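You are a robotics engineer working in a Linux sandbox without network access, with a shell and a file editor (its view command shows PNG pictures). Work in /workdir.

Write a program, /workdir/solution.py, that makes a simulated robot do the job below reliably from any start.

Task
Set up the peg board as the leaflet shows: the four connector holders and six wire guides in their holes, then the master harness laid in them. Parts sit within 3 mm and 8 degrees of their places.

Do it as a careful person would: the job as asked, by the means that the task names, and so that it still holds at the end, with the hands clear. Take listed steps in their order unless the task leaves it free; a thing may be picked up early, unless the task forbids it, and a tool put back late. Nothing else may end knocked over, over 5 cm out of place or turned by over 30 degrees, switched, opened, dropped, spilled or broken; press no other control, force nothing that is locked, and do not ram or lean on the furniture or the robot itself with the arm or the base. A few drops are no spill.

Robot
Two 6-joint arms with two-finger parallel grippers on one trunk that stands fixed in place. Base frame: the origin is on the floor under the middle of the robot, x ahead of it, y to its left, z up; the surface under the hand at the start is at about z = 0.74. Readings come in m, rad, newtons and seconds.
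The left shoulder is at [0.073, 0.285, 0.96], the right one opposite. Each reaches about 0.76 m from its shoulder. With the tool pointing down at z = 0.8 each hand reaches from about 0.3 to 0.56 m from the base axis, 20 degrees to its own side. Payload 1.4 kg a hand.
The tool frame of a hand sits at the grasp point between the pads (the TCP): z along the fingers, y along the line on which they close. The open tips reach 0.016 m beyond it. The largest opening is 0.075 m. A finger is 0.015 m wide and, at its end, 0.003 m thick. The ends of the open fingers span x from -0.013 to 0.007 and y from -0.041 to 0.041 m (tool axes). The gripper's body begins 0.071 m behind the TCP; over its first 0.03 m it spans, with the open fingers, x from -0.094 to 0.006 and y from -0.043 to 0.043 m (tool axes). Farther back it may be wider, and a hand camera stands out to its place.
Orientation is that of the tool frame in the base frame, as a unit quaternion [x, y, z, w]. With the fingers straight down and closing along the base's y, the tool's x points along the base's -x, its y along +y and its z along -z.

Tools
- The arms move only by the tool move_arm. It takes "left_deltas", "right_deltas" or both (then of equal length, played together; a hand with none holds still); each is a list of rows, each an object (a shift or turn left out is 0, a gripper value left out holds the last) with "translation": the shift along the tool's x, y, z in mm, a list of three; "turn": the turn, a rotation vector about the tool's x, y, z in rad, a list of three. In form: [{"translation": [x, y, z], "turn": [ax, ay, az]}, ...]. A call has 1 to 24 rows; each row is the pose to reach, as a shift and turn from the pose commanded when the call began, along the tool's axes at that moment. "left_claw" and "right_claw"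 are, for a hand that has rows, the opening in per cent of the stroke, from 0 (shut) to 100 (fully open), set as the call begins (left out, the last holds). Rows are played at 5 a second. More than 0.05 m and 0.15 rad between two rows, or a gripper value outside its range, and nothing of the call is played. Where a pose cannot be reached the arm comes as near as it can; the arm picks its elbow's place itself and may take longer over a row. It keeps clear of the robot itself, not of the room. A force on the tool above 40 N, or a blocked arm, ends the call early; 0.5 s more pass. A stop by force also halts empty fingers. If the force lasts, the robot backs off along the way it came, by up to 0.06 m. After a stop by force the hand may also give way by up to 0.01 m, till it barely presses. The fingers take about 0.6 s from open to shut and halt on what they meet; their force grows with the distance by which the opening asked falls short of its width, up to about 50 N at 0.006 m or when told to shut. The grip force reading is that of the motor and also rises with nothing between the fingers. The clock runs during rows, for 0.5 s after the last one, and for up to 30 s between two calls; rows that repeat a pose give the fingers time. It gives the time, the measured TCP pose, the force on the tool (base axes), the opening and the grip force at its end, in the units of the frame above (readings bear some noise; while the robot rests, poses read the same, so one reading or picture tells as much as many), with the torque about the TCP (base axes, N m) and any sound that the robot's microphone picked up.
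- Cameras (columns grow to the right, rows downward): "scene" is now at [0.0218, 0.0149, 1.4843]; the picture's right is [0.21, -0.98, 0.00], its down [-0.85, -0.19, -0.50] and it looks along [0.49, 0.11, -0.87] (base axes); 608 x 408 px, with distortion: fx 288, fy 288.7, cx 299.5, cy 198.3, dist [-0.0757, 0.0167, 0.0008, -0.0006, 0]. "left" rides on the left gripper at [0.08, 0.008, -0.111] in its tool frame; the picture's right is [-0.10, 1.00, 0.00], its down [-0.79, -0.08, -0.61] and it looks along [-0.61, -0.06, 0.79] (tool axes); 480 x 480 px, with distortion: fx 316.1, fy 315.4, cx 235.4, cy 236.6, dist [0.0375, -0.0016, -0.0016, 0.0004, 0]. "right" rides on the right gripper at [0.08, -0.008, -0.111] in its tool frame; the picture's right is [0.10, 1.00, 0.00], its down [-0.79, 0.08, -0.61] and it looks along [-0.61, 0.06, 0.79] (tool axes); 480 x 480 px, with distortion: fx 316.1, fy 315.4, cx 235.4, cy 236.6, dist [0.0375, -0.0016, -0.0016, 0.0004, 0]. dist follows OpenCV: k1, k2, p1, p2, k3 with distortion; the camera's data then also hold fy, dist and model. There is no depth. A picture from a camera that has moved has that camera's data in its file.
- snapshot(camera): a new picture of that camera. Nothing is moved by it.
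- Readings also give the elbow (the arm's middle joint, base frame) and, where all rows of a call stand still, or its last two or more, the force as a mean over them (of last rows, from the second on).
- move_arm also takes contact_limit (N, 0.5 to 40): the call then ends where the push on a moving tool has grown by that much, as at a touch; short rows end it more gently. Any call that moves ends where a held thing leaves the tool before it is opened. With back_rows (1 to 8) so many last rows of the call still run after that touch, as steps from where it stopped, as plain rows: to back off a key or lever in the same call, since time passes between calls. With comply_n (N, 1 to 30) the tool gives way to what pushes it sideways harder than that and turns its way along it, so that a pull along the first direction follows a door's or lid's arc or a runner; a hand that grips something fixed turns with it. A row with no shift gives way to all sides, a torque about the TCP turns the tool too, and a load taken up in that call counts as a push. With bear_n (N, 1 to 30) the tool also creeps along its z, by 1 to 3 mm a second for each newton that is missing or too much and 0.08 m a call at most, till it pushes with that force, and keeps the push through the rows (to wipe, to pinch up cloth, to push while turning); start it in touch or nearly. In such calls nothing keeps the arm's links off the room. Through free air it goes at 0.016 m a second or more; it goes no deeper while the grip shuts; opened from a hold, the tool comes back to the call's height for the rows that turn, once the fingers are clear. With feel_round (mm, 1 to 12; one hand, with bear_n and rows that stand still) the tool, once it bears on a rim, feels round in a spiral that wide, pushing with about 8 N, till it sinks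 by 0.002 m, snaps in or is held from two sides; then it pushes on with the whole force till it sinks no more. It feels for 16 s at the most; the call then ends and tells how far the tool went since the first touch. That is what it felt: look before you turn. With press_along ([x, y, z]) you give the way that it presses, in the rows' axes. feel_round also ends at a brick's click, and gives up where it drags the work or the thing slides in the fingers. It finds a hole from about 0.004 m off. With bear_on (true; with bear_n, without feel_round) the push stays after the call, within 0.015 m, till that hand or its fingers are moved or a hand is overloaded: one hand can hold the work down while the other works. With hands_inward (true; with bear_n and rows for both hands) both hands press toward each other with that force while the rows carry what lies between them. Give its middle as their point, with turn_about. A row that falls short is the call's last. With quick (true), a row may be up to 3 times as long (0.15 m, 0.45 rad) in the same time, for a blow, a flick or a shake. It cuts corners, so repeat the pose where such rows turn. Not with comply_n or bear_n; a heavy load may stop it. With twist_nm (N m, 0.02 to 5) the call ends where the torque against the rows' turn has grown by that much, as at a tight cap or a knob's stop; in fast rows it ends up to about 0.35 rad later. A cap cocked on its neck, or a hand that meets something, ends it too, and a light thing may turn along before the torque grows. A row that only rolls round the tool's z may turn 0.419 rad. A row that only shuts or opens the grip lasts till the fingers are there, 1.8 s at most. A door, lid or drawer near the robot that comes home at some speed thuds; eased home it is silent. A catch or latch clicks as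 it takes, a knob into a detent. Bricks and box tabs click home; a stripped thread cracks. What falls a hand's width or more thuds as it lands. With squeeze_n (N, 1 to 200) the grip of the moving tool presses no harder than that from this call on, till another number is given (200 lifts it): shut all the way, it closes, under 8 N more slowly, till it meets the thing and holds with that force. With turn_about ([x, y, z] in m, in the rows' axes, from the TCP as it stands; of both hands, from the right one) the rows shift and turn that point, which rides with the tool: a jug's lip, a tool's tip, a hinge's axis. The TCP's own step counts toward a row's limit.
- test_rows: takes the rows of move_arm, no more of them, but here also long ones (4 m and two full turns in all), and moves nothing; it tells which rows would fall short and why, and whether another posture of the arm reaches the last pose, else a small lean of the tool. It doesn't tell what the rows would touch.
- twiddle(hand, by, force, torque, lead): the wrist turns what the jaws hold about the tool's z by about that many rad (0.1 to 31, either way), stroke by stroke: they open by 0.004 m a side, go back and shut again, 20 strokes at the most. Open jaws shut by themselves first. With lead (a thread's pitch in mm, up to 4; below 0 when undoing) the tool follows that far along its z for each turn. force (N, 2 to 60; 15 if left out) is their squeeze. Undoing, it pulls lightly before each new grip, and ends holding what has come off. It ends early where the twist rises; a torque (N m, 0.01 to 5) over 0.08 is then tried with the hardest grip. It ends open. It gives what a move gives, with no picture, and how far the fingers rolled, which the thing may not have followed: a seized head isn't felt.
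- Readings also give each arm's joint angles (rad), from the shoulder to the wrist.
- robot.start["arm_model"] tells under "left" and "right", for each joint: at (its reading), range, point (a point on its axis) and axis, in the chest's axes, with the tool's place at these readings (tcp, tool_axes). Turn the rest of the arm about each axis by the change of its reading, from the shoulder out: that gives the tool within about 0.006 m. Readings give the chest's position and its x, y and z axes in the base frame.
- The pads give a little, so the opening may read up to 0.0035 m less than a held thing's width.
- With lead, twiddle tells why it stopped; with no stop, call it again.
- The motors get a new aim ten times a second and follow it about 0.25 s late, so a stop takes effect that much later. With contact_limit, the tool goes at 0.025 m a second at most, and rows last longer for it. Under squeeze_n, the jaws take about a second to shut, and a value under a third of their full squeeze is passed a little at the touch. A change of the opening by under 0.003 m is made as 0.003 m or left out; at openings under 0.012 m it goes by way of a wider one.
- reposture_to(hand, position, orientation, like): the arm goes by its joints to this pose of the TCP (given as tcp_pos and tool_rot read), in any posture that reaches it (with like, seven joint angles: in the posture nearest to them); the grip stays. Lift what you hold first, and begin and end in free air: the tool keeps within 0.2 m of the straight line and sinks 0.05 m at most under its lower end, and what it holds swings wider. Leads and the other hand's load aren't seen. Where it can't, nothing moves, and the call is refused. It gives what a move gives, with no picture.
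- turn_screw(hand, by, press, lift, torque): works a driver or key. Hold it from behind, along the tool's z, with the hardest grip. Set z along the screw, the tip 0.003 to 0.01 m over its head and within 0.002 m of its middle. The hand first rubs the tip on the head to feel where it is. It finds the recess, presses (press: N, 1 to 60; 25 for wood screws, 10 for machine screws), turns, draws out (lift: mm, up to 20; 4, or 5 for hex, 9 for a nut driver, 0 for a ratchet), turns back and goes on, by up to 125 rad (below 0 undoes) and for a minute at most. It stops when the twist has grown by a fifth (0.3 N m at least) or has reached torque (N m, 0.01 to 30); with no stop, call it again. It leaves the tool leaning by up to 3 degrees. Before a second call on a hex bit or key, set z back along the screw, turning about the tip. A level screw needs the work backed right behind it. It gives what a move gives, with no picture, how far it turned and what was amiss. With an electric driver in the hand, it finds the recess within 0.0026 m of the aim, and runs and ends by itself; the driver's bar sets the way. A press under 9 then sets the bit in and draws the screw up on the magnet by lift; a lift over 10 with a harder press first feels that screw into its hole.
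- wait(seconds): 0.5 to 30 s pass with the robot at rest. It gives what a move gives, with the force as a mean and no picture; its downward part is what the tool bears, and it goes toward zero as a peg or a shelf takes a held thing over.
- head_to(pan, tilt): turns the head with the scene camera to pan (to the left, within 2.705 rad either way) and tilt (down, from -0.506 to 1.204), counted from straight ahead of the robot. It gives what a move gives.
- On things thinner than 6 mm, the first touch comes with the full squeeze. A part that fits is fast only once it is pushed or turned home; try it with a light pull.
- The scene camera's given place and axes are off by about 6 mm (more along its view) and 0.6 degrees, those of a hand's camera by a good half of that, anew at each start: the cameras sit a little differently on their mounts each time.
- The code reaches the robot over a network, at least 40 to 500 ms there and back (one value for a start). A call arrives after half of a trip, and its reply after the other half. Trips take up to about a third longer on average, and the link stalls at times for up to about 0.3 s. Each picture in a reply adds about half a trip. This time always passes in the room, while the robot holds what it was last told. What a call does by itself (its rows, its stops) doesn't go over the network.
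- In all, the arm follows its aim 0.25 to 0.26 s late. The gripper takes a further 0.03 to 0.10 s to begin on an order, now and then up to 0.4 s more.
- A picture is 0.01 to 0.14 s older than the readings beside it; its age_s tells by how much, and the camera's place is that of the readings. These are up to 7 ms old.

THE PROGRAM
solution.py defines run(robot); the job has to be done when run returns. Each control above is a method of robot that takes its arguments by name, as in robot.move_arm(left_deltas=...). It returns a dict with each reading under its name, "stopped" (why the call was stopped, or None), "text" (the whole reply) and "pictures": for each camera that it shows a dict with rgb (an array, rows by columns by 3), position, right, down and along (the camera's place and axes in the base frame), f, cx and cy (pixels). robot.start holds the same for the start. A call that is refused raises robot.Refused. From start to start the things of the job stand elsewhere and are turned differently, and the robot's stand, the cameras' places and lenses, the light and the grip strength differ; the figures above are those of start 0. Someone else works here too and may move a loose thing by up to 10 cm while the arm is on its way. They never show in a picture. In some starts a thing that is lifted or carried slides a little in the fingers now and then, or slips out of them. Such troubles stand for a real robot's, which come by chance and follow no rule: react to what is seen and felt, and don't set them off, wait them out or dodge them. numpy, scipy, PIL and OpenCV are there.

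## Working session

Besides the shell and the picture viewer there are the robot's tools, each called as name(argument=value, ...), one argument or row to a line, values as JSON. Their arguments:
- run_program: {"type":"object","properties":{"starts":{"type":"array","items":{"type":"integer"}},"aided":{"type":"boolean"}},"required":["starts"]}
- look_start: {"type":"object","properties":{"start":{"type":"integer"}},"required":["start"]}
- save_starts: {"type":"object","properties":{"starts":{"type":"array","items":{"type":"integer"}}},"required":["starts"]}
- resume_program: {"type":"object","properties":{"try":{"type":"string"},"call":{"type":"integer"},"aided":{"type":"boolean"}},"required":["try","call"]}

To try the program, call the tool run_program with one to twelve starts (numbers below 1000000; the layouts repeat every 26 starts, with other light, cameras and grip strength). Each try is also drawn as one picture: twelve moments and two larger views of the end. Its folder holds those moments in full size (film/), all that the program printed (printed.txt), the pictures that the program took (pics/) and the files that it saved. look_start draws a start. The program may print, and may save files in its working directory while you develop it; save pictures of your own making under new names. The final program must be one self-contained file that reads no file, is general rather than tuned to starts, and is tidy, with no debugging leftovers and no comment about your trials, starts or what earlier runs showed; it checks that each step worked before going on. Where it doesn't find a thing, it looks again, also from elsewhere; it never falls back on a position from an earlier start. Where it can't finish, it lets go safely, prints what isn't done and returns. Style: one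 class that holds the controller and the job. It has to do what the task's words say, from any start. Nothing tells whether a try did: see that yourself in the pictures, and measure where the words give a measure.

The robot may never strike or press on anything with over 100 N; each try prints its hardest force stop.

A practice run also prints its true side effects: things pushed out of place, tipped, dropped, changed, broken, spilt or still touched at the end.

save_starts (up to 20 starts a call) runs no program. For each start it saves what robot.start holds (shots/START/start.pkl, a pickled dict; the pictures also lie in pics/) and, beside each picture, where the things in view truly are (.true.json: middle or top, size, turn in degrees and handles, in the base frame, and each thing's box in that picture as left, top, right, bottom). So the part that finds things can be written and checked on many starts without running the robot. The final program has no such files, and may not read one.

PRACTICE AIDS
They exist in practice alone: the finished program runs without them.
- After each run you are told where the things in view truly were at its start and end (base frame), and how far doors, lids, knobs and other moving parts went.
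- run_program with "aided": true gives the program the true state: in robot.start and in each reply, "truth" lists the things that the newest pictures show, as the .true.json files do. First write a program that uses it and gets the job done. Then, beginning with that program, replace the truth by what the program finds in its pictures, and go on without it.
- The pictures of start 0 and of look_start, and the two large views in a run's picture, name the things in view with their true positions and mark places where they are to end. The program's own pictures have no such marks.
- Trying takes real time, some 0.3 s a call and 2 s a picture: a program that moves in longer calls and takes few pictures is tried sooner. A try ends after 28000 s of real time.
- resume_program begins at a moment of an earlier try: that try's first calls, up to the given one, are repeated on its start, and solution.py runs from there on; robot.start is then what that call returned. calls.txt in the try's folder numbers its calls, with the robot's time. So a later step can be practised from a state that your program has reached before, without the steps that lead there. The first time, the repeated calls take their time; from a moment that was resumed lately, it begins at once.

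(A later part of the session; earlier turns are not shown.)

run_program(
  starts=[112,69,70,71,153,61,72,73,74,77,80,84],
  aided=false,
)

```text
start 112: the program ran to its end; ended at 1308 s after 708 calls; force stops 0; side effects: none; picture: runs/032_start112/film.png
truly, at the start (base frame, m): wire guide middle [0.245, -0.227, 0.748], turned 172.0 degrees; wire guide middle [0.652, -0.39, 0.768], turned 179.0 degrees; wire guide middle [0.543, -0.625, 0.768], turned -48.0 degrees; wire guide middle [0.618, -0.316, 0.768], turned -21.0 degrees; wire guide middle [0.447, -0.612, 0.768], turned -69.0 degrees; wire guide middle [0.373, -0.371, 0.768], turned 6.0 degrees; connector holder middle [0.254, -0.42, 0.757], turned -25.0 degrees; connector holder middle [0.272, -0.336, 0.761], turned 102.0 degrees; connector holder middle [0.723, -0.474, 0.761], turned 146.0 degrees; connector holder middle [0.538, -0.373, 0.761], turned -178.0 degrees; master harness middle [0.422, 0.218, 0.748], turned -40.0 degrees; peg stand middle [0.435, -0.48, 0.75], turned -90.0 degrees
truly, at the end (base frame, m): wire guide middle [0.38, -0.225, 0.775], turned 180.0 degrees; wire guide middle [0.48, -0.125, 0.775], turned 180.0 degrees; wire guide middle [0.33, -0.275, 0.775], turned 90.0 degrees; wire guide middle [0.43, -0.275, 0.775], turned 90.0 degrees; wire guide middle [0.43, -0.175, 0.775], turned 90.0 degrees; wire guide middle [0.43, -0.075, 0.775], turned 90.0 degrees; connector holder middle [0.43, -0.023, 0.768], turned -90.0 degrees; connector holder middle [0.532, -0.125, 0.768], turned -180.0 degrees; connector holder middle [0.43, -0.327, 0.768], turned 90.0 degrees; connector holder middle [0.33, -0.327, 0.768], turned 90.0 degrees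; master harness middle [0.433, -0.176, 0.783], turned -90.0 degrees; parts bin middle [0.34, 0.575, 0.777], turned -178.0 degrees; peg stand middle [0.435, -0.48, 0.75], turned -90.0 degrees
Setback: the peg does not go into its hole
Setback: the peg does not go into its hole
The peg board is set up and the harness is laid in.

start 69: the program ran to its end; ended at 1024 s after 576 calls; force stops 0; side effects: none; picture: runs/032_start69/film.png
truly, at the start (base frame, m): wire guide middle [0.574, -0.04, 0.768], turned -82.0 degrees; wire guide middle [0.559, -0.207, 0.768], turned -165.0 degrees; wire guide middle [0.386, -0.227, 0.756], turned 90.0 degrees; wire guide middle [0.516, -0.475, 0.768], turned -75.0 degrees; wire guide middle [0.268, -0.476, 0.768], turned -160.0 degrees; wire guide middle [0.447, -0.445, 0.768], turned 34.0 degrees; connector holder middle [0.215, -0.422, 0.761], turned 148.0 degrees; connector holder middle [0.347, -0.224, 0.758], turned -96.0 degrees; connector holder middle [0.448, -0.502, 0.761], turned -41.0 degrees; connector holder middle [0.215, -0.216, 0.761], turned -50.0 degrees; master harness middle [0.461, 0.318, 0.748], turned -12.0 degrees; wire spool middle [0.27, -0.735, 0.77], turned 0.0 degrees; peg stand middle [0.385, -0.33, 0.75], turned -90.0 degrees
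truly, at the end (base frame, m): wire guide middle [0.43, 0.025, 0.775], turned 0.0 degrees; wire guide middle [0.38, 0.075, 0.775], turned -90.0 degrees; wire guide middle [0.33, -0.075, 0.775], turned 0.0 degrees; wire guide middle [0.28, -0.125, 0.775], turned 90.0 degrees; wire guide middle [0.38, -0.025, 0.775], turned -90.0 degrees; wire guide middle [0.38, -0.125, 0.775], turned 90.0 degrees; connector holder middle [0.38, 0.127, 0.768], turned -90.0 degrees; connector holder middle [0.482, 0.025, 0.768], turned -180.0 degrees; connector holder middle [0.38, -0.177, 0.768], turned 90.0 degrees; connector holder middle [0.28, -0.177, 0.768], turned 90.0 degrees; master harness middle [0.382, -0.024, 0.783], turned -90.0 degrees; wire spool middle [0.27, -0.735, 0.77], turned 0.0 degrees; parts bin middle [0.29, 0.725, 0.777], turned -178.0 degrees; peg stand middle [0.385, -0.33, 0.75], turned -90.0 degrees
The peg board is set up and the harness is laid in.

start 70: the program ran to its end; ended at 928 s after 510 calls; force stops 0; side effects: none; picture: runs/032_start70/film.png
truly, at the start (base frame, m): wire guide middle [0.415, -0.332, 0.768], turned -129.0 degrees; wire guide middle [0.53, -0.334, 0.768], turned 75.0 degrees; wire guide middle [0.428, -0.576, 0.768], turned 45.0 degrees; wire guide middle [0.516, -0.587, 0.768], turned 32.0 degrees; wire guide middle [0.351, -0.552, 0.768], turned 17.0 degrees; wire guide middle [0.687, -0.24, 0.768], turned 158.0 degrees; connector holder middle [0.313, -0.25, 0.757], turned 126.0 degrees; connector holder middle [0.714, -0.474, 0.761], turned 74.0 degrees; connector holder middle [0.663, -0.146, 0.761], turned 10.0 degrees; connector holder middle [0.323, -0.299, 0.761], turned 137.0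 degrees; master harness middle [0.435, 0.223, 0.748], turned 63.0 degrees; peg stand middle [0.485, -0.43, 0.75], turned -90.0 degrees
truly, at the end (base frame, m): wire guide middle [0.48, -0.225, 0.775], turned -90.0 degrees; wire guide middle [0.48, -0.125, 0.775], turned -90.0 degrees; wire guide middle [0.43, -0.175, 0.775], turned 180.0 degrees; wire guide middle [0.48, -0.025, 0.775], turned 90.0 degrees; wire guide middle [0.38, -0.225, 0.775], turned -90.0 degrees; wire guide middle [0.53, -0.075, 0.775], turned 180.0 degrees; connector holder middle [0.48, 0.027, 0.768], turned -90.0 degrees; connector holder middle [0.582, -0.075, 0.768], turned 180.0 degrees; connector holder middle [0.48, -0.277, 0.768], turned 90.0 degrees; connector holder middle [0.38, -0.277, 0.768], turned 90.0 degrees; master harness middle [0.48, -0.125, 0.783], turned -90.0 degrees; parts bin middle [0.39, 0.625, 0.777], turned -178.0 degrees; peg stand middle [0.485, -0.43, 0.75], turned -90.0 degrees; wire spool middle [0.37, -0.835, 0.77], turned 0.0 degrees
The peg board is set up and the harness is laid in.

start 71: the program ran to its end; ended at 1279 s after 689 calls; force stops 0; side effects: none; picture: runs/032_start71/film.png
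truly, at the start (base frame, m): wire guide middle [0.33, -0.556, 0.748], turned -95.0 degrees; wire guide middle [0.553, -0.049, 0.768], turned 134.0 degrees; wire guide middle [0.434, -0.33, 0.76], turned -6.0 degrees; wire guide middle [0.603, -0.312, 0.768], turned 94.0 degrees; wire guide middle [0.466, -0.333, 0.755], turned -90.0 degrees; connector holder middle [0.284, -0.324, 0.758], turned -102.0 degrees; connector holder middle [0.503, -0.577, 0.761], turned -26.0 degrees; connector holder middle [0.605, -0.472, 0.761], turned -82.0 degrees; connector holder middle [0.205, -0.233, 0.757], turned -118.0 degrees; master harness middle [0.414, 0.304, 0.748], turned -25.0 degrees; peg stand middle [0.385, -0.43, 0.75], turned -90.0 degrees
truly, at the end (base frame, m): wire guide middle [0.43, -0.075, 0.775], turned 180.0 degrees; wire guide middle [0.38, -0.125, 0.775], turned -90.0 degrees; wire guide middle [0.38, -0.025, 0.775], turned 90.0 degrees; wire guide middle [0.28, -0.225, 0.775], turned -90.0 degrees; wire guide middle [0.38, -0.225, 0.775], turned 90.0 degrees; wire guide middle [0.33, -0.175, 0.775], turned 180.0 degrees; connector holder middle [0.38, 0.027, 0.768], turned -90.0 degrees; connector holder middle [0.482, -0.075, 0.768], turned 180.0 degrees; connector holder middle [0.38, -0.277, 0.768], turned 90.0 degrees; connector holder middle [0.28, -0.277, 0.768], turned 90.0 degrees; master harness middle [0.382, -0.125, 0.783], turned -90.0 degrees; parts bin middle [0.29, 0.625, 0.777], turned -178.0 degrees; peg stand middle [0.385, -0.43, 0.75], turned -90.0 degrees; wire spool middle [0.27, -0.835, 0.77], turned 0.0 degrees
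The peg board is set up and the harness is laid in.

start 153: the program ran to its end; ended at 1119 s after 687 calls; force stops 0; side effects: none; picture: runs/032_start153/film.png
truly, at the start (base frame, m): wire guide middle [0.252, -0.331, 0.748], turned 3.0 degrees; wire guide middle [0.353, -0.326, 0.768], turned -54.0 degrees; wire guide middle [0.55, -0.306, 0.768], turned 27.0 degrees; wire guide middle [0.221, -0.427, 0.768], turned -164.0 degrees; wire guide middle [0.29, -0.559, 0.768], turned 49.0 degrees; wire guide middle [0.232, -0.189, 0.768], turned -58.0 degrees; connector holder middle [0.508, -0.335, 0.757], turned -158.0 degrees; connector holder middle [0.609, -0.423, 0.761], turned 17.0 degrees; connector holder middle [0.483, -0.578, 0.761], turned 13.0 degrees; connector holder middle [0.214, -0.283, 0.761], turned -117.0 degrees; master harness middle [0.415, 0.275, 0.748], turned -102.0 degrees; peg stand middle [0.385, -0.43, 0.75], turned -90.0 degrees
truly, at the end (base frame, m): wire guide middle [0.33, -0.175, 0.775], turned 0.0 degrees; wire guide middle [0.38, -0.225, 0.775], turned -90.0 degrees; wire guide middle [0.43, -0.075, 0.775], turned -1.0 degrees; wire guide middle [0.38, -0.125, 0.775], turned -90.0 degrees; wire guide middle [0.28, -0.225, 0.775], turned -90.0 degrees; wire guide middle [0.38, -0.025, 0.775], turned 90.0 degrees; connector holder middle [0.38, 0.027, 0.768], turned -90.0 degrees; connector holder middle [0.482, -0.075, 0.768], turned -180.0 degrees; connector holder middle [0.38, -0.277, 0.768], turned 90.0 degrees; connector holder middle [0.28, -0.277, 0.768], turned 90.0 degrees; master harness middle [0.381, -0.124, 0.783], turned -90.0 degrees; parts bin middle [0.29, 0.625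, 0.777], turned -178.0 degrees; peg stand middle [0.385, -0.43, 0.75], turned -90.0 degrees; wire spool middle [0.27, -0.835, 0.77], turned 0.0 degrees
Setback: the left arm was stopped
The peg board is set up and the harness is laid in.

start 61: the program ran to its end; ended at 1045 s after 509 calls; force stops 0; side effects: none; picture: runs/032_start61/film.png
truly, at the start (base frame, m): wire guide middle [0.493, -0.277, 0.768], turned 51.0 degrees; wire guide middle [0.271, -0.203, 0.768], turned 156.0 degrees; wire guide middle [0.611, -0.319, 0.768], turned -7.0 degrees; wire guide middle [0.545, -0.289, 0.768], turned -136.0 degrees; wire guide middle [0.654, -0.266, 0.768], turned -4.0 degrees; wire guide middle [0.71, -0.297, 0.768], turned -173.0 degrees; connector holder middle [0.41, -0.278, 0.761], turned 168.0 degrees; connector holder middle [0.3, -0.286, 0.757], turned 27.0 degrees; connector holder middle [0.647, -0.45, 0.761], turned -90.0 degrees; connector holder middle [0.605, -0.192, 0.761], turned -112.0 degrees; master harness middle [0.393, 0.271, 0.748], turned -103.0 degrees; peg stand middle [0.432, -0.402, 0.75], turned -88.0 degrees
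truly, at the end (base frame, m): wire guide middle [0.43, -0.175, 0.775], turned -90.0 degrees; wire guide middle [0.43, -0.075, 0.775], turned -90.0 degrees; wire guide middle [0.43, 0.025, 0.775], turned 90.0 degrees; wire guide middle [0.33, -0.175, 0.775], turned -90.0 degrees; wire guide middle [0.48, -0.025, 0.775], turned 0.0 degrees; wire guide middle [0.38, -0.125, 0.775], turned 180.0 degrees; connector holder middle [0.43, 0.077, 0.768], turned -90.0 degrees; connector holder middle [0.532, -0.025, 0.768], turned -180.0 degrees; connector holder middle [0.43, -0.227, 0.768], turned 90.0 degrees; connector holder middle [0.33, -0.227, 0.768], turned 90.0 degrees; master harness middle [0.431, -0.074, 0.783], turned -90.0 degrees; parts bin middle [0.34, 0.675, 0.777], turned -178.0 degrees; wire spool middle [0.32, -0.785, 0.77], turned 0.0 degrees; peg stand middle [0.432, -0.402, 0.75], turned -88.0 degrees
The peg board is set up and the harness is laid in.

start 72: the program ran to its end; ended at 1234 s after 745 calls; force stops 0; side effects: none; picture: runs/032_start72/film.png
truly, at the start (base frame, m): wire guide middle [0.471, -0.458, 0.754], turned 162.0 degrees; wire guide middle [0.424, -0.445, 0.768], turned -82.0 degrees; wire guide middle [0.57, -0.096, 0.748], turned -5.0 degrees; wire guide middle [0.557, -0.182, 0.754], turned -94.0 degrees; wire guide middle [0.35, -0.499, 0.768], turned -124.0 degrees; wire guide middle [0.615, -0.288, 0.768], turned 70.0 degrees; connector holder middle [0.255, -0.473, 0.761], turned 43.0 degrees; connector holder middle [0.582, -0.217, 0.761], turned -46.0 degrees; connector holder middle [0.21, -0.21, 0.761], turned -101.0 degrees; master harness middle [0.384, 0.317, 0.748], turned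 163.0 degrees; peg stand middle [0.385, -0.33, 0.75], turned -90.0 degrees; parts bin middle [0.29, 0.725, 0.777], turned -178.0 degrees
truly, at the end (base frame, m): wire guide middle [0.43, 0.025, 0.775], turned 0.0 degrees; wire guide middle [0.38, -0.025, 0.775], turned 90.0 degrees; wire guide middle [0.38, 0.075, 0.775], turned 90.0 degrees; wire guide middle [0.33, -0.075, 0.775], turned 180.0 degrees; wire guide middle [0.38, -0.125, 0.775], turned -90.0 degrees; wire guide middle [0.28, -0.125, 0.775], turned -90.0 degrees; connector holder middle [0.38, 0.127, 0.768], turned -90.0 degrees; connector holder middle [0.482, 0.025, 0.768], turned 180.0 degrees; connector holder middle [0.38, -0.177, 0.768], turned 90.0 degrees; connector holder middle [0.28, -0.177, 0.768], turned 90.0 degrees; master harness middle [0.382, -0.026, 0.783], turned -90.0 degrees; wire spool middle [0.27, -0.735, 0.77], turned 0.0 degrees; peg stand middle [0.385, -0.33, 0.75], turned -90.0 degrees
The peg board is set up and the harness is laid in.

start 73: the program ran to its end; ended at 1118 s after 563 calls; force stops 0; side effects: none; picture: runs/032_start73/film.png
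truly, at the start (base frame, m): wire guide middle [0.58, -0.275, 0.768], turned 140.0 degrees; wire guide middle [0.581, -0.477, 0.768], turned 102.0 degrees; wire guide middle [0.481, -0.536, 0.768], turned -23.0 degrees; wire guide middle [0.281, -0.211, 0.768], turned 44.0 degrees; wire guide middle [0.272, -0.268, 0.768], turned -6.0 degrees; wire guide middle [0.265, -0.383, 0.768], turned -7.0 degrees; connector holder middle [0.666, -0.483, 0.761], turned -23.0 degrees; connector holder middle [0.399, -0.286, 0.757], turned -86.0 degrees; connector holder middle [0.323, -0.284, 0.757], turned 2.0 degrees; connector holder middle [0.351, -0.5, 0.761], turned -76.0 degrees; master harness middle [0.412, 0.323, 0.748], turned -82.0 degrees; peg stand middle [0.435, -0.38, 0.75], turned -90.0 degrees
truly, at the end (base frame, m): wire guide middle [0.43, 0.025, 0.775], turned -90.0 degrees; wire guide middle [0.48, -0.025, 0.775], turned -180.0 degrees; wire guide middle [0.38, -0.125, 0.775], turned 0.0 degrees; wire guide middle [0.33, -0.175, 0.775], turned 90.0 degrees; wire guide middle [0.43, -0.075, 0.775], turned 90.0 degrees; wire guide middle [0.43, -0.175, 0.775], turned -90.0 degrees; connector holder middle [0.43, 0.077, 0.768], turned -91.0 degrees; connector holder middle [0.532, -0.025, 0.768], turned 180.0 degrees; connector holder middle [0.43, -0.227, 0.768], turned 90.0 degrees; connector holder middle [0.33, -0.227, 0.768], turned 90.0 degrees; master harness middle [0.43, -0.075, 0.783], turned -90.0 degrees; parts bin middle [0.34, 0.675, 0.777], turned -178.0 degrees; wire spool middle [0.32, -0.785, 0.77], turned 0.0 degrees; peg stand middle [0.435, -0.38, 0.75], turned -90.0 degrees
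The peg board is set up and the harness is laid in.

start 74: the program ran to its end; ended at 781 s after 495 calls; force stops 0; side effects: none; picture: runs/032_start74/film.png
truly, at the start (base frame, m): wire guide middle [0.266, -0.202, 0.768], turned 152.0 degrees; wire guide middle [0.456, -0.37, 0.768], turned 124.0 degrees; wire guide middle [0.702, -0.521, 0.768], turned 160.0 degrees; wire guide middle [0.421, -0.588, 0.768], turned -99.0 degrees; wire guide middle [0.51, -0.594, 0.768], turned -37.0 degrees; wire guide middle [0.65, -0.575, 0.768], turned -131.0 degrees; connector holder middle [0.381, -0.637, 0.761], turned -103.0 degrees; connector holder middle [0.629, -0.302, 0.761], turned -51.0 degrees; connector holder middle [0.374, -0.379, 0.757], turned 90.0 degrees; connector holder middle [0.542, -0.386, 0.757], turned -168.0 degrees; master harness middle [0.486, 0.218, 0.748], turned 18.0 degrees; peg stand middle [0.435, -0.48, 0.75], turned -90.0 degrees
truly, at the end (base frame, m): wire guide middle [0.43, -0.275, 0.775], turned -90.0 degrees; wire guide middle [0.43, -0.175, 0.775], turned 90.0 degrees; wire guide middle [0.48, -0.125, 0.775], turned 180.0 degrees; wire guide middle [0.43, -0.075, 0.775], turned 90.0 degrees; wire guide middle [0.33, -0.275, 0.775], turned 90.0 degrees; wire guide middle [0.38, -0.225, 0.775], turned 0.0 degrees; connector holder middle [0.43, -0.023, 0.768], turned -90.0 degrees; connector holder middle [0.532, -0.125, 0.768], turned -180.0 degrees; connector holder middle [0.43, -0.327, 0.768], turned 90.0 degrees; connector holder middle [0.33, -0.327, 0.768], turned 90.0 degrees; master harness middle [0.431, -0.175, 0.783], turned -90.0 degrees; parts bin middle [0.34, 0.575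, 0.777], turned -178.0 degrees; peg stand middle [0.435, -0.48, 0.75], turned -90.0 degrees
The peg board is set up and the harness is laid in.

start 77: the program ran to its end; ended at 959 s after 553 calls; force stops 0; side effects: none; picture: runs/032_start77/film.png
truly, at the start (base frame, m): wire guide middle [0.464, -0.567, 0.768], turned -133.0 degrees; wire guide middle [0.296, -0.511, 0.768], turned -23.0 degrees; wire guide middle [0.596, -0.267, 0.768], turned -113.0 degrees; wire guide middle [0.247, -0.224, 0.754], turned 95.0 degrees; wire guide middle [0.545, -0.272, 0.768], turned 15.0 degrees; wire guide middle [0.598, -0.044, 0.768], turned -61.0 degrees; connector holder middle [0.406, -0.281, 0.757], turned -180.0 degrees; connector holder middle [0.547, -0.49, 0.761], turned 120.0 degrees; connector holder middle [0.745, -0.414, 0.761], turned -105.0 degrees; connector holder middle [0.646, -0.362, 0.761], turned -55.0 degrees; master harness middle [0.436, 0.234, 0.748], turned -2.0 degrees; peg stand middle [0.435, -0.38, 0.75], turned -90.0 degrees
truly, at the end (base frame, m): wire guide middle [0.43, -0.175, 0.775], turned 90.0 degrees; wire guide middle [0.43, -0.075, 0.775], turned 90.0 degrees; wire guide middle [0.43, 0.025, 0.775], turned -90.0 degrees; wire guide middle [0.38, -0.125, 0.775], turned -1.0 degrees; wire guide middle [0.33, -0.175, 0.775], turned 90.0 degrees; wire guide middle [0.48, -0.025, 0.775], turned 0.0 degrees; connector holder middle [0.43, 0.077, 0.768], turned -90.0 degrees; connector holder middle [0.532, -0.025, 0.768], turned -180.0 degrees; connector holder middle [0.43, -0.227, 0.768], turned 90.0 degrees; connector holder middle [0.33, -0.227, 0.768], turned 90.0 degrees; master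 harness middle [0.431, -0.077, 0.783], turned -90.0 degrees; parts bin middle [0.34, 0.675, 0.777], turned -178.0 degrees; wire spool middle [0.32, -0.785, 0.77], turned 0.0 degrees; peg stand middle [0.435, -0.38, 0.75], turned -90.0 degrees
The peg board is set up and the harness is laid in.

start 80: the program ran to its end; ended at 1090 s after 661 calls; force stops 0; side effects: none; picture: runs/032_start80/film.png
truly, at the start (base frame, m): wire guide middle [0.611, -0.243, 0.768], turned -105.0 degrees; wire guide middle [0.455, -0.28, 0.768], turned -125.0 degrees; wire guide middle [0.635, -0.153, 0.768], turned 99.0 degrees; wire guide middle [0.459, -0.543, 0.768], turned -85.0 degrees; wire guide middle [0.427, -0.563, 0.754], turned -159.0 degrees; connector holder middle [0.396, -0.489, 0.758], turned -92.0 degrees; connector holder middle [0.612, -0.073, 0.761], turned -135.0 degrees; connector holder middle [0.612, -0.386, 0.761], turned -26.0 degrees; connector holder middle [0.253, -0.251, 0.758], turned -172.0 degrees; master harness middle [0.439, 0.288, 0.748], turned 97.0 degrees; peg stand middle [0.435, -0.38, 0.75], turned -90.0 degrees; parts bin middle [0.34, 0.675, 0.777], turned -178.0 degrees
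truly, at the end (base frame, m): wire guide middle [0.33, -0.175, 0.775], turned 91.0 degrees; wire guide middle [0.43, -0.075, 0.775], turned -88.0 degrees; wire guide middle [0.48, -0.025, 0.775], turned 180.0 degrees; wire guide middle [0.43, -0.175, 0.775], turned -90.0 degrees; wire guide middle [0.38, -0.125, 0.775], turned 0.0 degrees; wire guide middle [0.43, 0.025, 0.775], turned 89.0 degrees; connector holder middle [0.43, 0.077, 0.768], turned -90.0 degrees; connector holder middle [0.532, -0.025, 0.768], turned -180.0 degrees; connector holder middle [0.43, -0.227, 0.768], turned 90.0 degrees; connector holder middle [0.33, -0.227, 0.768], turned 89.0 degrees; master harness middle [0.432, -0.074, 0.783], turned -90.0 degrees; parts bin middle [0.34, 0.675, 0.777], turned -178.0 degrees; wire spool middle [0.32, -0.785, 0.77], turned 0.0 degrees; peg stand middle [0.435, -0.38, 0.75], turned -90.0 degrees
Setback: the right arm was stopped
The peg board is set up and the harness is laid in.

start 84: the program ran to its end; ended at 1052 s after 635 calls; force stops 0; side effects: none; picture: runs/032_start84/film.png
truly, at the start (base frame, m): wire guide middle [0.33, -0.396, 0.768], turned 67.0 degrees; wire guide middle [0.388, -0.395, 0.768], turned 35.0 degrees; wire guide middle [0.655, -0.046, 0.768], turned 174.0 degrees; wire guide middle [0.619, -0.123, 0.748], turned 123.0 degrees; wire guide middle [0.634, 0.101, 0.768], turned 25.0 degrees; connector holder middle [0.36, -0.178, 0.757], turned 2.0 degrees; connector holder middle [0.713, -0.328, 0.761], turned 27.0 degrees; connector holder middle [0.64, -0.428, 0.761], turned -90.0 degrees; connector holder middle [0.623, -0.177, 0.761], turned 38.0 degrees; master harness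 middle [0.461, 0.468, 0.748], turned -63.0 degrees; peg stand middle [0.435, -0.28, 0.75], turned -90.0 degrees; parts bin middle [0.34, 0.775, 0.777], turned -178.0 degrees; wire spool middle [0.32, -0.685, 0.77], turned 0.0 degrees
truly, at the end (base frame, m): wire guide middle [0.43, -0.075, 0.775], turned 90.0 degrees; wire guide middle [0.33, -0.075, 0.775], turned 90.0 degrees; wire guide middle [0.38, -0.025, 0.775], turned 0.0 degrees; wire guide middle [0.43, 0.125, 0.775], turned -90.0 degrees; wire guide middle [0.43, 0.025, 0.775], turned -90.0 degrees; wire guide middle [0.48, 0.075, 0.775], turned 0.0 degrees; connector holder middle [0.43, 0.177, 0.768], turned -90.0 degrees; connector holder middle [0.532, 0.075, 0.768], turned 180.0 degrees; connector holder middle [0.43, -0.127, 0.768], turned 90.0 degrees; connector holder middle [0.33, -0.127, 0.768], turned 90.0 degrees; master harness middle [0.431, 0.026, 0.783], turned -90.0 degrees; wire spool middle [0.32, -0.685, 0.77], turned 0.0 degrees; parts bin middle [0.34, 0.775, 0.777], turned -178.0 degrees; peg stand middle [0.435, -0.28, 0.75], turned -90.0 degrees
Setback: the orange guide is not where it was
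The peg board is set up and the harness is laid in.
```

```bash
cd /workdir/runs; ls 032_start153; for s in 153 80; do echo == $s; grep -n -i -E "stop|block" 032_start$s/calls.txt | head; cat 032_start$s/printed.txt; done; head -5 032_start153/calls.txt; grep -n "was stopped" -B12 -A3 /workdir/dev/src/31_arm.py
```

```text
calls.txt
film
film.png
pics
printed.txt
solution.py
== 153
Setback: the left arm was stopped
The peg board is set up and the harness is laid in.
== 80
Setback: the right arm was stopped
The peg board is set up and the harness is laid in.
1 0.8 s reposture_to
2 4.2 s move_arm
3 5.1 s reposture_to
4 9.7 s move_arm
5 10.8 s move_arm
35-
36-    def take_command(self, hand):
37-        """Makes the commanded pose known by ordering the pose that the arm has; needs free air."""
38-        q = np.clip(self.joints(hand), JOINT_LOW + 0.01, JOINT_HIGH - 0.01)
39-        self.command[hand] = tool = arm_chain(hand, q)[0]
40-        try:
41-            self.call("reposture_to", hand=hand, position=tool[:3, 3].tolist(), like=np.insert(q, 2, 0.0).tolist(),
42-                      orientation=Rotation.from_matrix(tool[:3, :3]).as_quat().tolist())
43-        except self.robot.Refused:
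44-            pass
45-
46-    def play(self, hand, aims):
47:        """Commands these joint angles, one a row; tells whether the arm was stopped or fell short."""
48-        poses = list(arm_chain(hand, np.clip(aims, JOINT_LOW + 0.002, JOINT_HIGH - 0.002))[0])
49-        path, last = [], self.command[hand]
50-        for pose in poses:
--
127-            routes.append(route[:half] + [np.r_[q[0], PARKED[1:5], q[5]] for q in (start, goal)] + route[half:])
128-        for swerve in 0.3 * np.vstack([-np.eye(6), np.eye(6)]):
129-            routes.append([start, *np.clip(ends + swerve, JOINT_LOW + 0.1, JOINT_HIGH - 0.1), goal])
130-        return [route for route in routes if joint_room(np.array(route[1:])).min() > 0]
131-
132-    def travel(self, hand, goal, margin=0.015):
133-        """Goes to a posture through free air; tells whether there was a way."""
134-        start, blocks = self.joints(hand), self.airspace(self.held and self.held["thing"])
135-        least = min(margin, *self.room(hand, [start, goal], blocks)) - 0.003
136-        for route in self.routes(hand, start, goal):
137-            if self.room(hand, self.joint_path(hand, route, 0.4), blocks).min() >= least:
138-                if self.follow(hand, self.joint_path(hand, route), rest=2):
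139:                    raise RuntimeError("the %s arm was stopped on its way" % hand)
140-                return True
141-        return False
142-
--
154-    def glide(self, hand, *goals, pace=0.008, learn=False):
155-        """Moves the tool along straight lines; gives the step by which it misses the last goal."""
156-        poses = []
157-        for start, goal in zip([self.tool(hand), *goals], goals):
158-            shift, rotation = goal[:3, 3] - start[:3, 3], step_between(start, goal)[:3]
159-            count = int(max(np.linalg.norm(shift) / pace, np.linalg.norm(rotation) / 0.05)) + 2
160-            shares = np.linspace(0, 1, count + 1)[1:, None]
161-            poses += list(frame(start[:3, 3] + shares * shift, start[:3, :3] @ turn(shares * rotation)))
162-        postures = self.joints_for(hand, np.array(poses), self.drive[hand])
163-        if joint_room(postures).min() < -0.03:
164-            raise RuntimeError("the %s arm cannot reach there" % hand)
165-        if self.follow(hand, postures, learn=learn):
166:            raise RuntimeError("the %s arm was stopped" % hand)
167-        return step_between(goals[-1], self.tool(hand))
168-
169-    def settle(self, hand, goal, tolerance, lever=0.03):
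```

View /workdir/runs/032_start153/film.png

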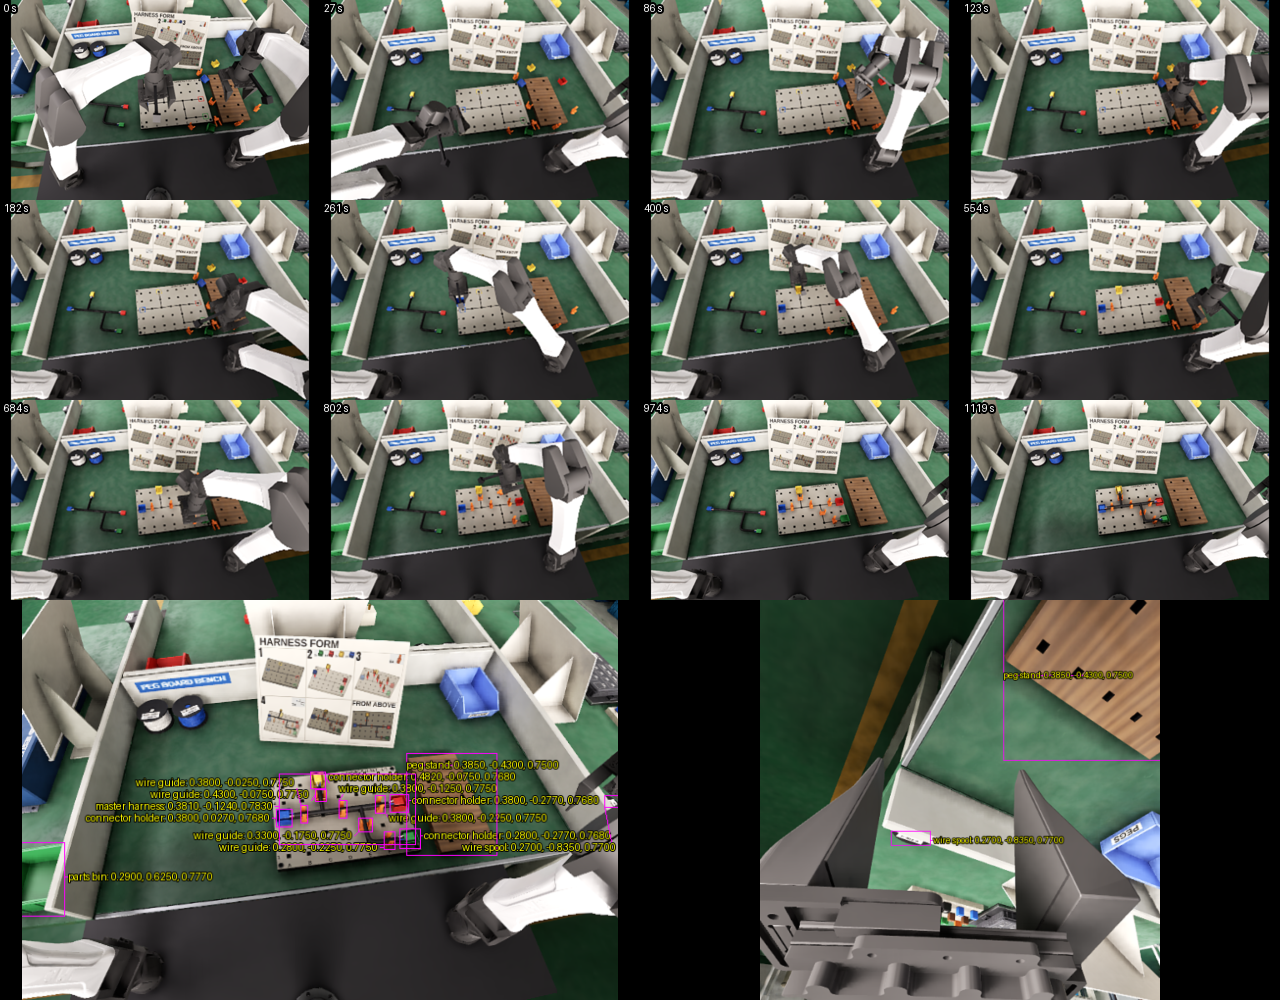

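```bash
cd /workdir/runs; for s in 153 80 112 84; do echo == $s; ls 032_start$s/pics | grep -i "scene.png" | tr '\n' ' '; echo; grep -n head_to 032_start$s/calls.txt | tr '\n' ';'; echo; done; ls 032_start153/pics | wc -l; ls 032_start153/pics | tail -80 | grep png | tr '\n' ' '; sed -n 46,75p /workdir/dev/src/31_arm.py
```

```text
== 153
000_scene.png 010_scene.png 011_scene.png 068_scene.png 659_scene.png 
6:6 11.9 s head_to;52:52 101.5 s head_to;604:604 973.2 s head_to;
== 80
000_scene.png 008_scene.png 009_scene.png 066_scene.png 668_scene.png 
5:5 9.6 s head_to;51:51 96.6 s head_to;613:613 998.9 s head_to;
== 112
000_scene.png 010_scene.png 011_scene.png 072_scene.png 467_scene.png 
6:6 13.5 s head_to;53:53 118.3 s head_to;417:417 752.7 s head_to;
== 84
000_scene.png 008_scene.png 009_scene.png 069_scene.png 546_scene.png 
5:5 9.5 s head_to;53:53 104.3 s head_to;495:495 810.7 s head_to;
338
594_right.png 599_right.png 602_right.png 604_right.png 617_right.png 619_right.png 621_right.png 623_right.png 625_right.png 627_right.png 629_right.png 633_left.png 635_left.png 637_left.png 641_left.png 643_left.png 646_left.png 649_left.png 659_scene.png 661_left.png 663_left.png 666_left.png 668_left.png 671_left.png 674_left.png 677_left.png 682_left.png 685_left.png 687_left.png 699_left.png 701_left.png 703_left.png 708_right.png 711_right.png 716_right.png 719_right.png 721_right.png 735_left.png 737_left.png 740_left.png     def play(self, hand, aims):
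        """Commands these joint angles, one a row; tells whether the arm was stopped or fell short."""
        poses = list(arm_chain(hand, np.clip(aims, JOINT_LOW + 0.002, JOINT_HIGH - 0.002))[0])
        path, last = [], self.command[hand]
        for pose in poses:
            step = step_between(last, pose)
            count = int(max(np.linalg.norm(step[:3]) / 0.14, np.linalg.norm(step[3:]) / 0.047)) + 1
            path += [last @ nudge(step * (i + 1) / count) for i in range(count)]
            last = pose
        claw = float(np.clip(100 * self.opening[hand] / FULL_OPENING, 0, 100))
        while path:
            count = min(len(path), 20)
            steps = step_between(self.command[hand], np.array(path[:count]))
            rows = [{"translation": (1000 * s[3:]).tolist(), "turn": s[:3].tolist()} for s in steps]
            before = self.joints(hand)
            reply = self.call("move_arm", **{hand + "_deltas": rows, hand + "_claw": claw})
            self.command[hand], path = path[count - 1], path[count:]
            self.drive[hand] = np.clip(self.drive[hand] + (self.joints(hand) - before) / 0.003, -1, 1)
            if reply["stopped"] or "out of reach" in reply["text"]:
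                self.command[hand] = arm_chain(hand, self.joints(hand))[0]
                return True
        return False

    def follow(self, hand, postures, rest=1, learn=False):
        """Moves through postures with the command leading each joint by what its friction takes."""
        at = self.joints(hand)
        aim, way, aims = arm_joints(hand, self.command[hand]), np.zeros(6), []
        for posture in np.array(postures, float).reshape(-1, 6):
            moving = np.abs(posture - at) > JOINT_STEP
            way, at = np.where(moving, np.sign(posture - at), way), np.where(moving, posture, at)
```

```bash
cd /workdir/runs; cat > /tmp/mont.py <<'E'
import sys,cv2,numpy as np,glob,os
d,lo,hi,out=sys.argv[1],int(sys.argv[2]),int(sys.argv[3]),sys.argv[4]
fs=[f for f in sorted(glob.glob(d+'/pics/*.png')) if lo<=int(os.path.basename(f)[:3])<=hi]
T=[]
for f in fs:
    im=cv2.imread(f); im=cv2.resize(im,(320,320)); cv2.putText(im,os.path.basename(f),(4,16),0,0.55,(0,255,255),2); T.append(im)
while len(T)%4: T.append(np.zeros_like(T[0]))
cv2.imwrite(out,np.vstack([np.hstack(T[i:i+4]) for i in range(0,len(T),4)]))
print(len(fs))
E
python3 /tmp/mont.py 032_start153 633 687 /tmp/m153.png; python3 /tmp/mont.py 032_start80 640 690 /tmp/m80.png; sed -n 585,606p 032_start153/calls.txt | tr '\n' ';'; echo; sed -n 595,615p 032_start80/calls.txt | tr '\n' ';'
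```

```text
18
11
585 936.8 s snapshot;586 941.6 s move_arm;587 942.6 s move_arm;588 942.8 s snapshot;589 945.7 s move_arm;590 945.9 s snapshot;591 949.8 s move_arm;592 950.6 s reposture_to;593 950.7 s snapshot;594 952.7 s move_arm;595 954.6 s move_arm;596 954.7 s snapshot;597 956.5 s move_arm;598 958.8 s move_arm;599 960.6 s move_arm;600 962.3 s move_arm;601 964.8 s move_arm;602 969.4 s move_arm;603 972.1 s move_arm;604 973.2 s head_to;605 974.3 s wait;606 974.4 s snapshot;
595 963.0 s move_arm;596 963.1 s snapshot;597 970.1 s move_arm;598 972.3 s move_arm;599 976.9 s move_arm;600 977.7 s reposture_to;601 977.8 s snapshot;602 979.8 s move_arm;603 981.2 s move_arm;604 981.3 s snapshot;605 983.1 s move_arm;606 984.4 s move_arm;607 986.6 s move_arm;608 987.8 s move_arm;609 989.4 s move_arm;610 991.5 s move_arm;611 993.1 s move_arm;612 997.8 s move_arm;613 998.9 s head_to;614 1000.0 s wait;615 1000.0 s snapshot;
```

View /tmp/m153.png

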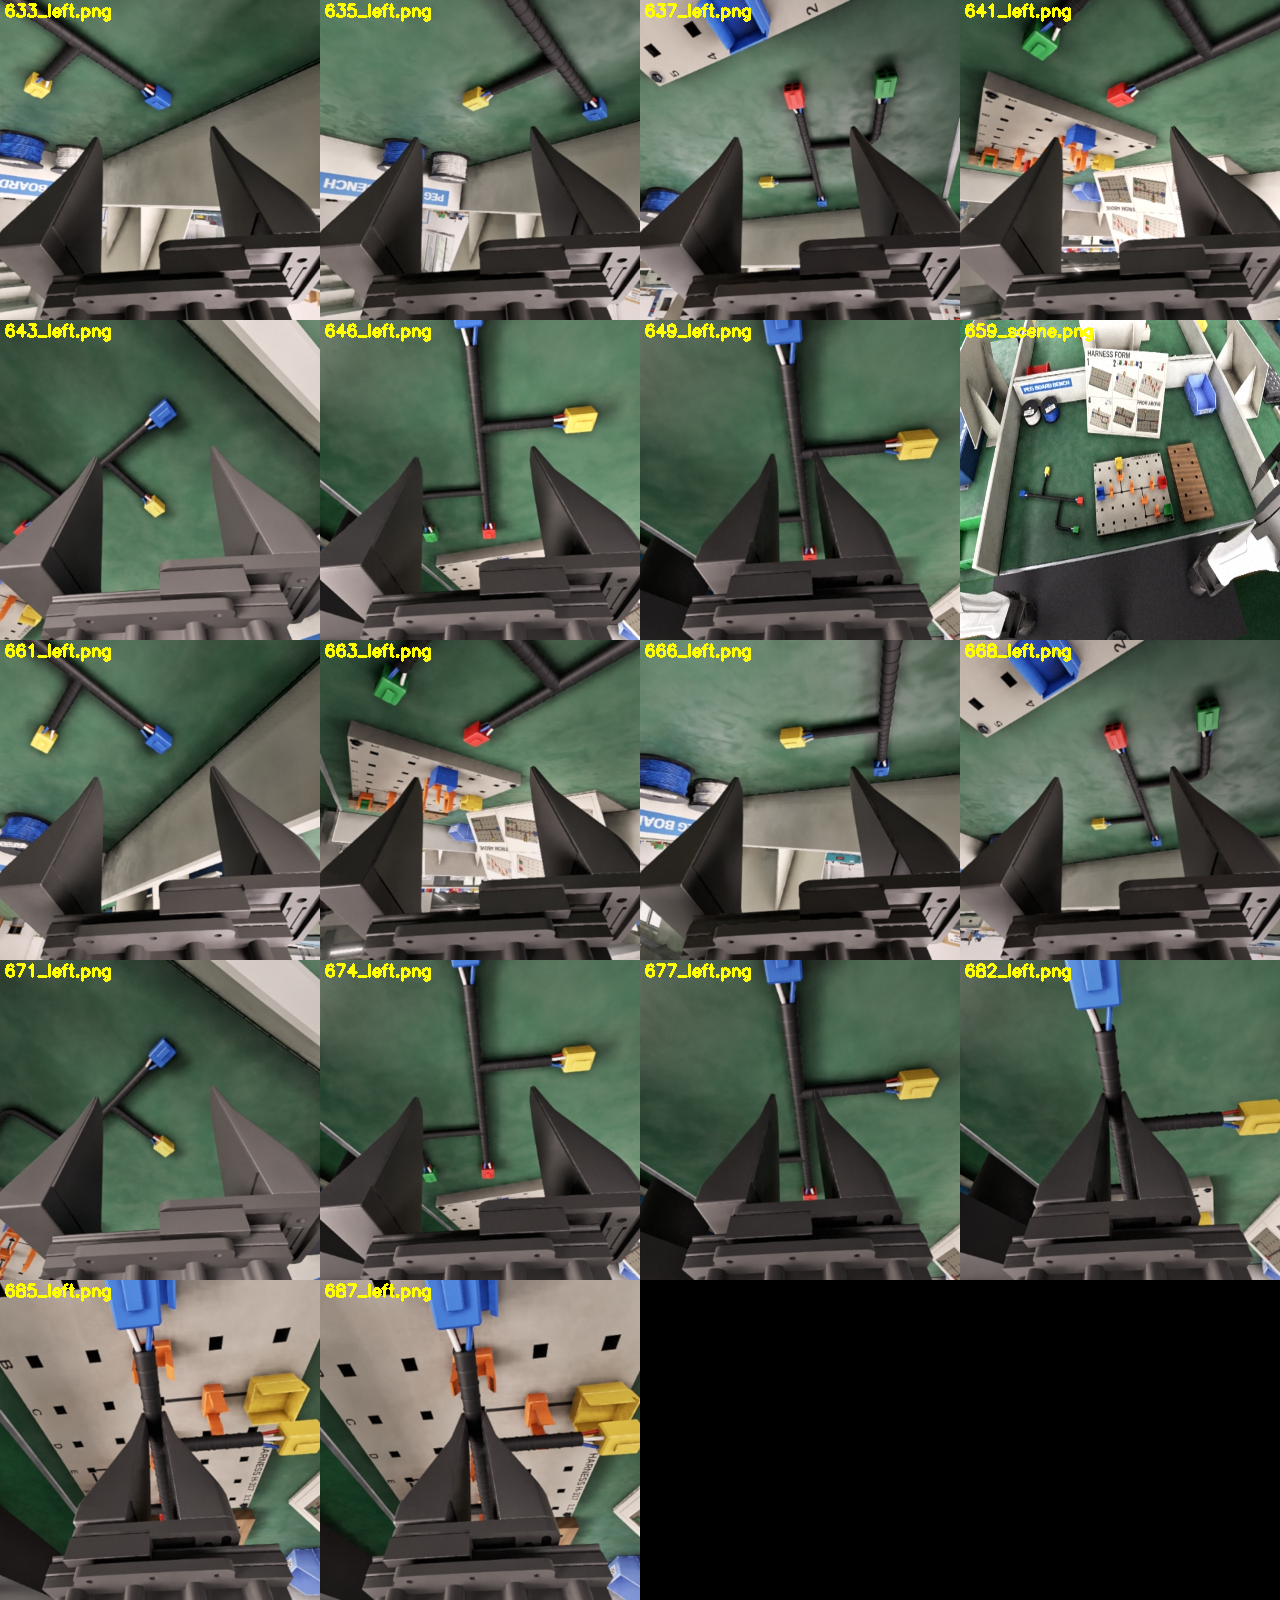

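View /tmp/m80.png

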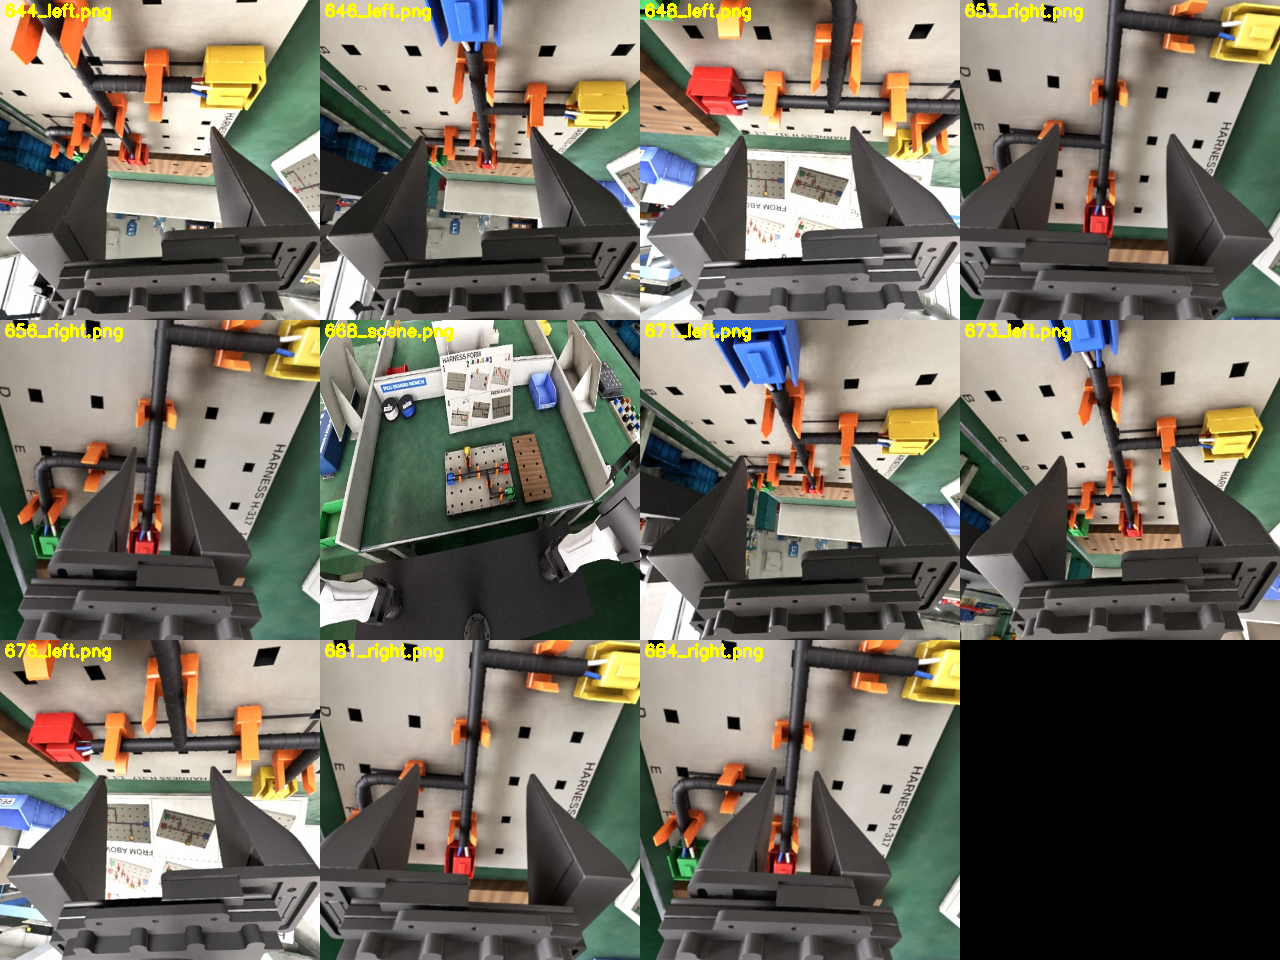

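```bash
cd /workdir/dev; grep -n "def note" -A32 src/3*.py | cut -d- -f3- | head -60; grep -n "def measure_harness" -A45 src/3*.py | cut -d- -f3-; cd ../runs; for s in 112 69 70 71 153 61 72 73 74 77 80 84; do echo -n "$s: "; ls 032_start$s/pics | grep png | tail -22 | sed 's/.png//; s/_right/R/; s/_left/L/; s/_scene/S/' | tr '\n' ' '; echo; done
```

```text
src/33_scene.py:218:    def note(self, thing, pose):
        """Notes a thing's pose, or that it is unknown, and whether that is one of its places on the leaflet."""
        thing.update(pose=pose, seat=None)
        shift, angle = 0.0026, 0.11
        if thing is self.harness:
            shift, angle = np.interp(thing["moves"], (5, 9), (0.0018, 0.003)), 0.025
        for seat, goal in self.goals(thing).items() if pose is not None else ():
            for like in likenesses(thing["kind"], goal):
                step = step_between(like, pose)
                if np.linalg.norm(step[3:]) < shift and np.linalg.norm(step[:3]) < angle:
                    thing.update(pose=pose if thing is self.harness else like, seat=seat)

    def find_parts(self, scene):
        """Finds the parts whose poses are unknown, by their colours in the scene and then from close by."""
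        views, sweep = [], carry(self.board, box(np.arange(-0.15, 0.32, 0.11), np.arange(-0.55, 0.56, 0.11), (0.0,)))
        for least_share, least_lead in ((0.76, 0.1), (0.62, 0.06), (0.52, 0.03), (0.47, 0.0)):
            missing = [part for part in self.parts if part["pose"] is None]
            spots = [spot for colour in COLOURS if any(part["colour"] == colour for part in missing)
                     for spot in self.leads(colour, [scene] + views)]
            if missing and least_lead == 0.03:
                views += self.survey(sweep, 0.8)
            if spots:
                views += self.survey(spots)
                self.refine_stand(views)
            for part in missing:
                for spot in self.leads(part["colour"], [scene] + views):
                    pose, share, lead = self.identify(part, spot, views)
                    if share >= least_share and lead >= least_lead and self.apart(part, pose):
                        self.note(part, pose)
                        break

    def leads(self, colour, views):
        """Distinct places where these views show this colour unexplained, those of the first view first."""
src/33_scene.py:265:    def measure_harness(self, start):
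        """Finds the harness's exact pose, near start, with the hand cameras."""
        spots = carry(start, [shape["middle"] for shape in CONNECTORS.values()])
        on_holders = np.linalg.norm((start - self.board)[:2, 3]) < 0.03
        spots = (spots + start[:3, 3]) / 2 if on_holders else spots
        views = self.survey(spots, 1.5 if tilt(start) < 0.01 else 2.2, HANDS[::-1])
        if on_holders:
            to_head = unit(self.robot.start["pictures"]["scene"]["position"] - start[:3, 3])
            starts = [start] + [shifted(start, rise * way) for rise in (0.015, 0.03) for way in (EZ, to_head)]
        else:
            starts = [start, fit_connectors(start, self.sightings(views), PROPPED_SPREAD)[0]]
        spread, reaches = np.repeat([0.1, 0.01], 3), (16, 12, 9, 7, 5, 3, 2, 2)
        fits = [self.refit(self.harness, pose, views, frame(pose[:3, 3]), spread, reaches) for pose in starts if views]
        fits = [(pose, share) for pose, share in fits
                if share > 0.4 and clearance(carry(pose, CABLE_LINE), 0.002, self.fixtures()[:2]) > 0]
        self.note(self.harness, max(fits, key=lambda fit: fit[1])[0] if fits else None)

    def take_stock(self):
        """Looks over the bench with the arms out of the way, and finds anew whatever is not where it was."""
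        for hand in HANDS:
            self.park(hand)
        scene, stand = self.overview(HEAD_POSES[0]), self.stand
        self.find_stand(scene)
        if stand is not None and self.stand is not None and np.abs(stand - self.stand)[:2, 3].max() < 0.004:
            self.stand = stand
        self.find_leaflet(scene)
        for part in self.parts:
            shape, pose = SHAPES[part["kind"]], part["pose"]
            if pose is not None and coverage(shape, part["colour"], pose, [scene], self.screens()) < -0.2:
                self.note(part, None)
        if self.harness["seat"] is None:
            poses = map(self.find_harness, itertools.chain([scene], map(self.overview, HEAD_POSES[1:])))
            self.harness.update(pose=next((pose for pose in poses if pose is not None), None), rough=True)
        self.find_parts(scene)
        self.stale = False
112: 689R 691R 702R 704R 706R 708R 710R 713R 715R 721L 723L 725L 727L 729L 733L 736L 741L 744L 746L 760L 762L 764L 
69: 547R 552L 555L 557L 559L 561L 564L 567L 572L 575L 577L 590L 592L 594L 597L 600L 606L 609L 611L 623L 626L 628L 
70: 482R 485R 487R 499R 501R 503R 505R 507R 509R 512R 517L 519L 521L 524L 528L 531L 537L 541L 543L 556L 558L 560L 
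71: 661R 663R 668L 670L 672L 674L 677L 680L 686L 689L 691L 705L 707L 710L 715R 718R 723R 726R 728R 741L 743L 746L 
153: 659S 661L 663L 666L 668L 671L 674L 677L 682L 685L 687L 699L 701L 703L 708R 711R 716R 719R 721R 735L 737L 740L 
61: 485R 487R 498R 500R 502R 504R 507R 509R 511R 516L 518L 521L 523L 526L 529L 532L 539L 542L 544L 556L 558L 560L 
72: 711L 713L 723L 726L 728L 730L 733L 736L 743L 747L 749L 762L 764L 767L 771L 774L 780L 783L 785L 795L 797L 800L 
73: 529R 533L 535L 537L 539L 542L 546L 549L 554L 557L 559L 571L 574L 576L 582R 585R 590R 593R 595R 610L 612L 615L 
74: 460R 465R 470R 472R 487R 489R 491R 493R 495R 498R 502L 504L 507L 509L 512L 516L 521L 525L 527L 538L 541L 543L 
77: 533R 544R 546R 548R 550R 552R 554R 556R 558R 562L 565L 567L 569L 571L 574L 577L 582L 585L 587L 600L 602L 604L 
80: 618L 621L 627L 632L 634L 644L 646L 648L 653R 656R 668S 671L 673L 676L 681R 684R 691R 694R 696R 709L 711L 713L 
84: 608L 610L 624L 630R 632R 634R 636R 638R 640R 644L 646L 648L 650L 652L 656L 660L 665L 668L 670L 682L 685L 687L 
```

```bash
cd /workdir/runs; python3 /tmp/mont.py 032_start153 685 760 /tmp/m153.png; python3 /tmp/mont.py 032_start80 615 760 /tmp/m80.png
```

```text
13
23
```

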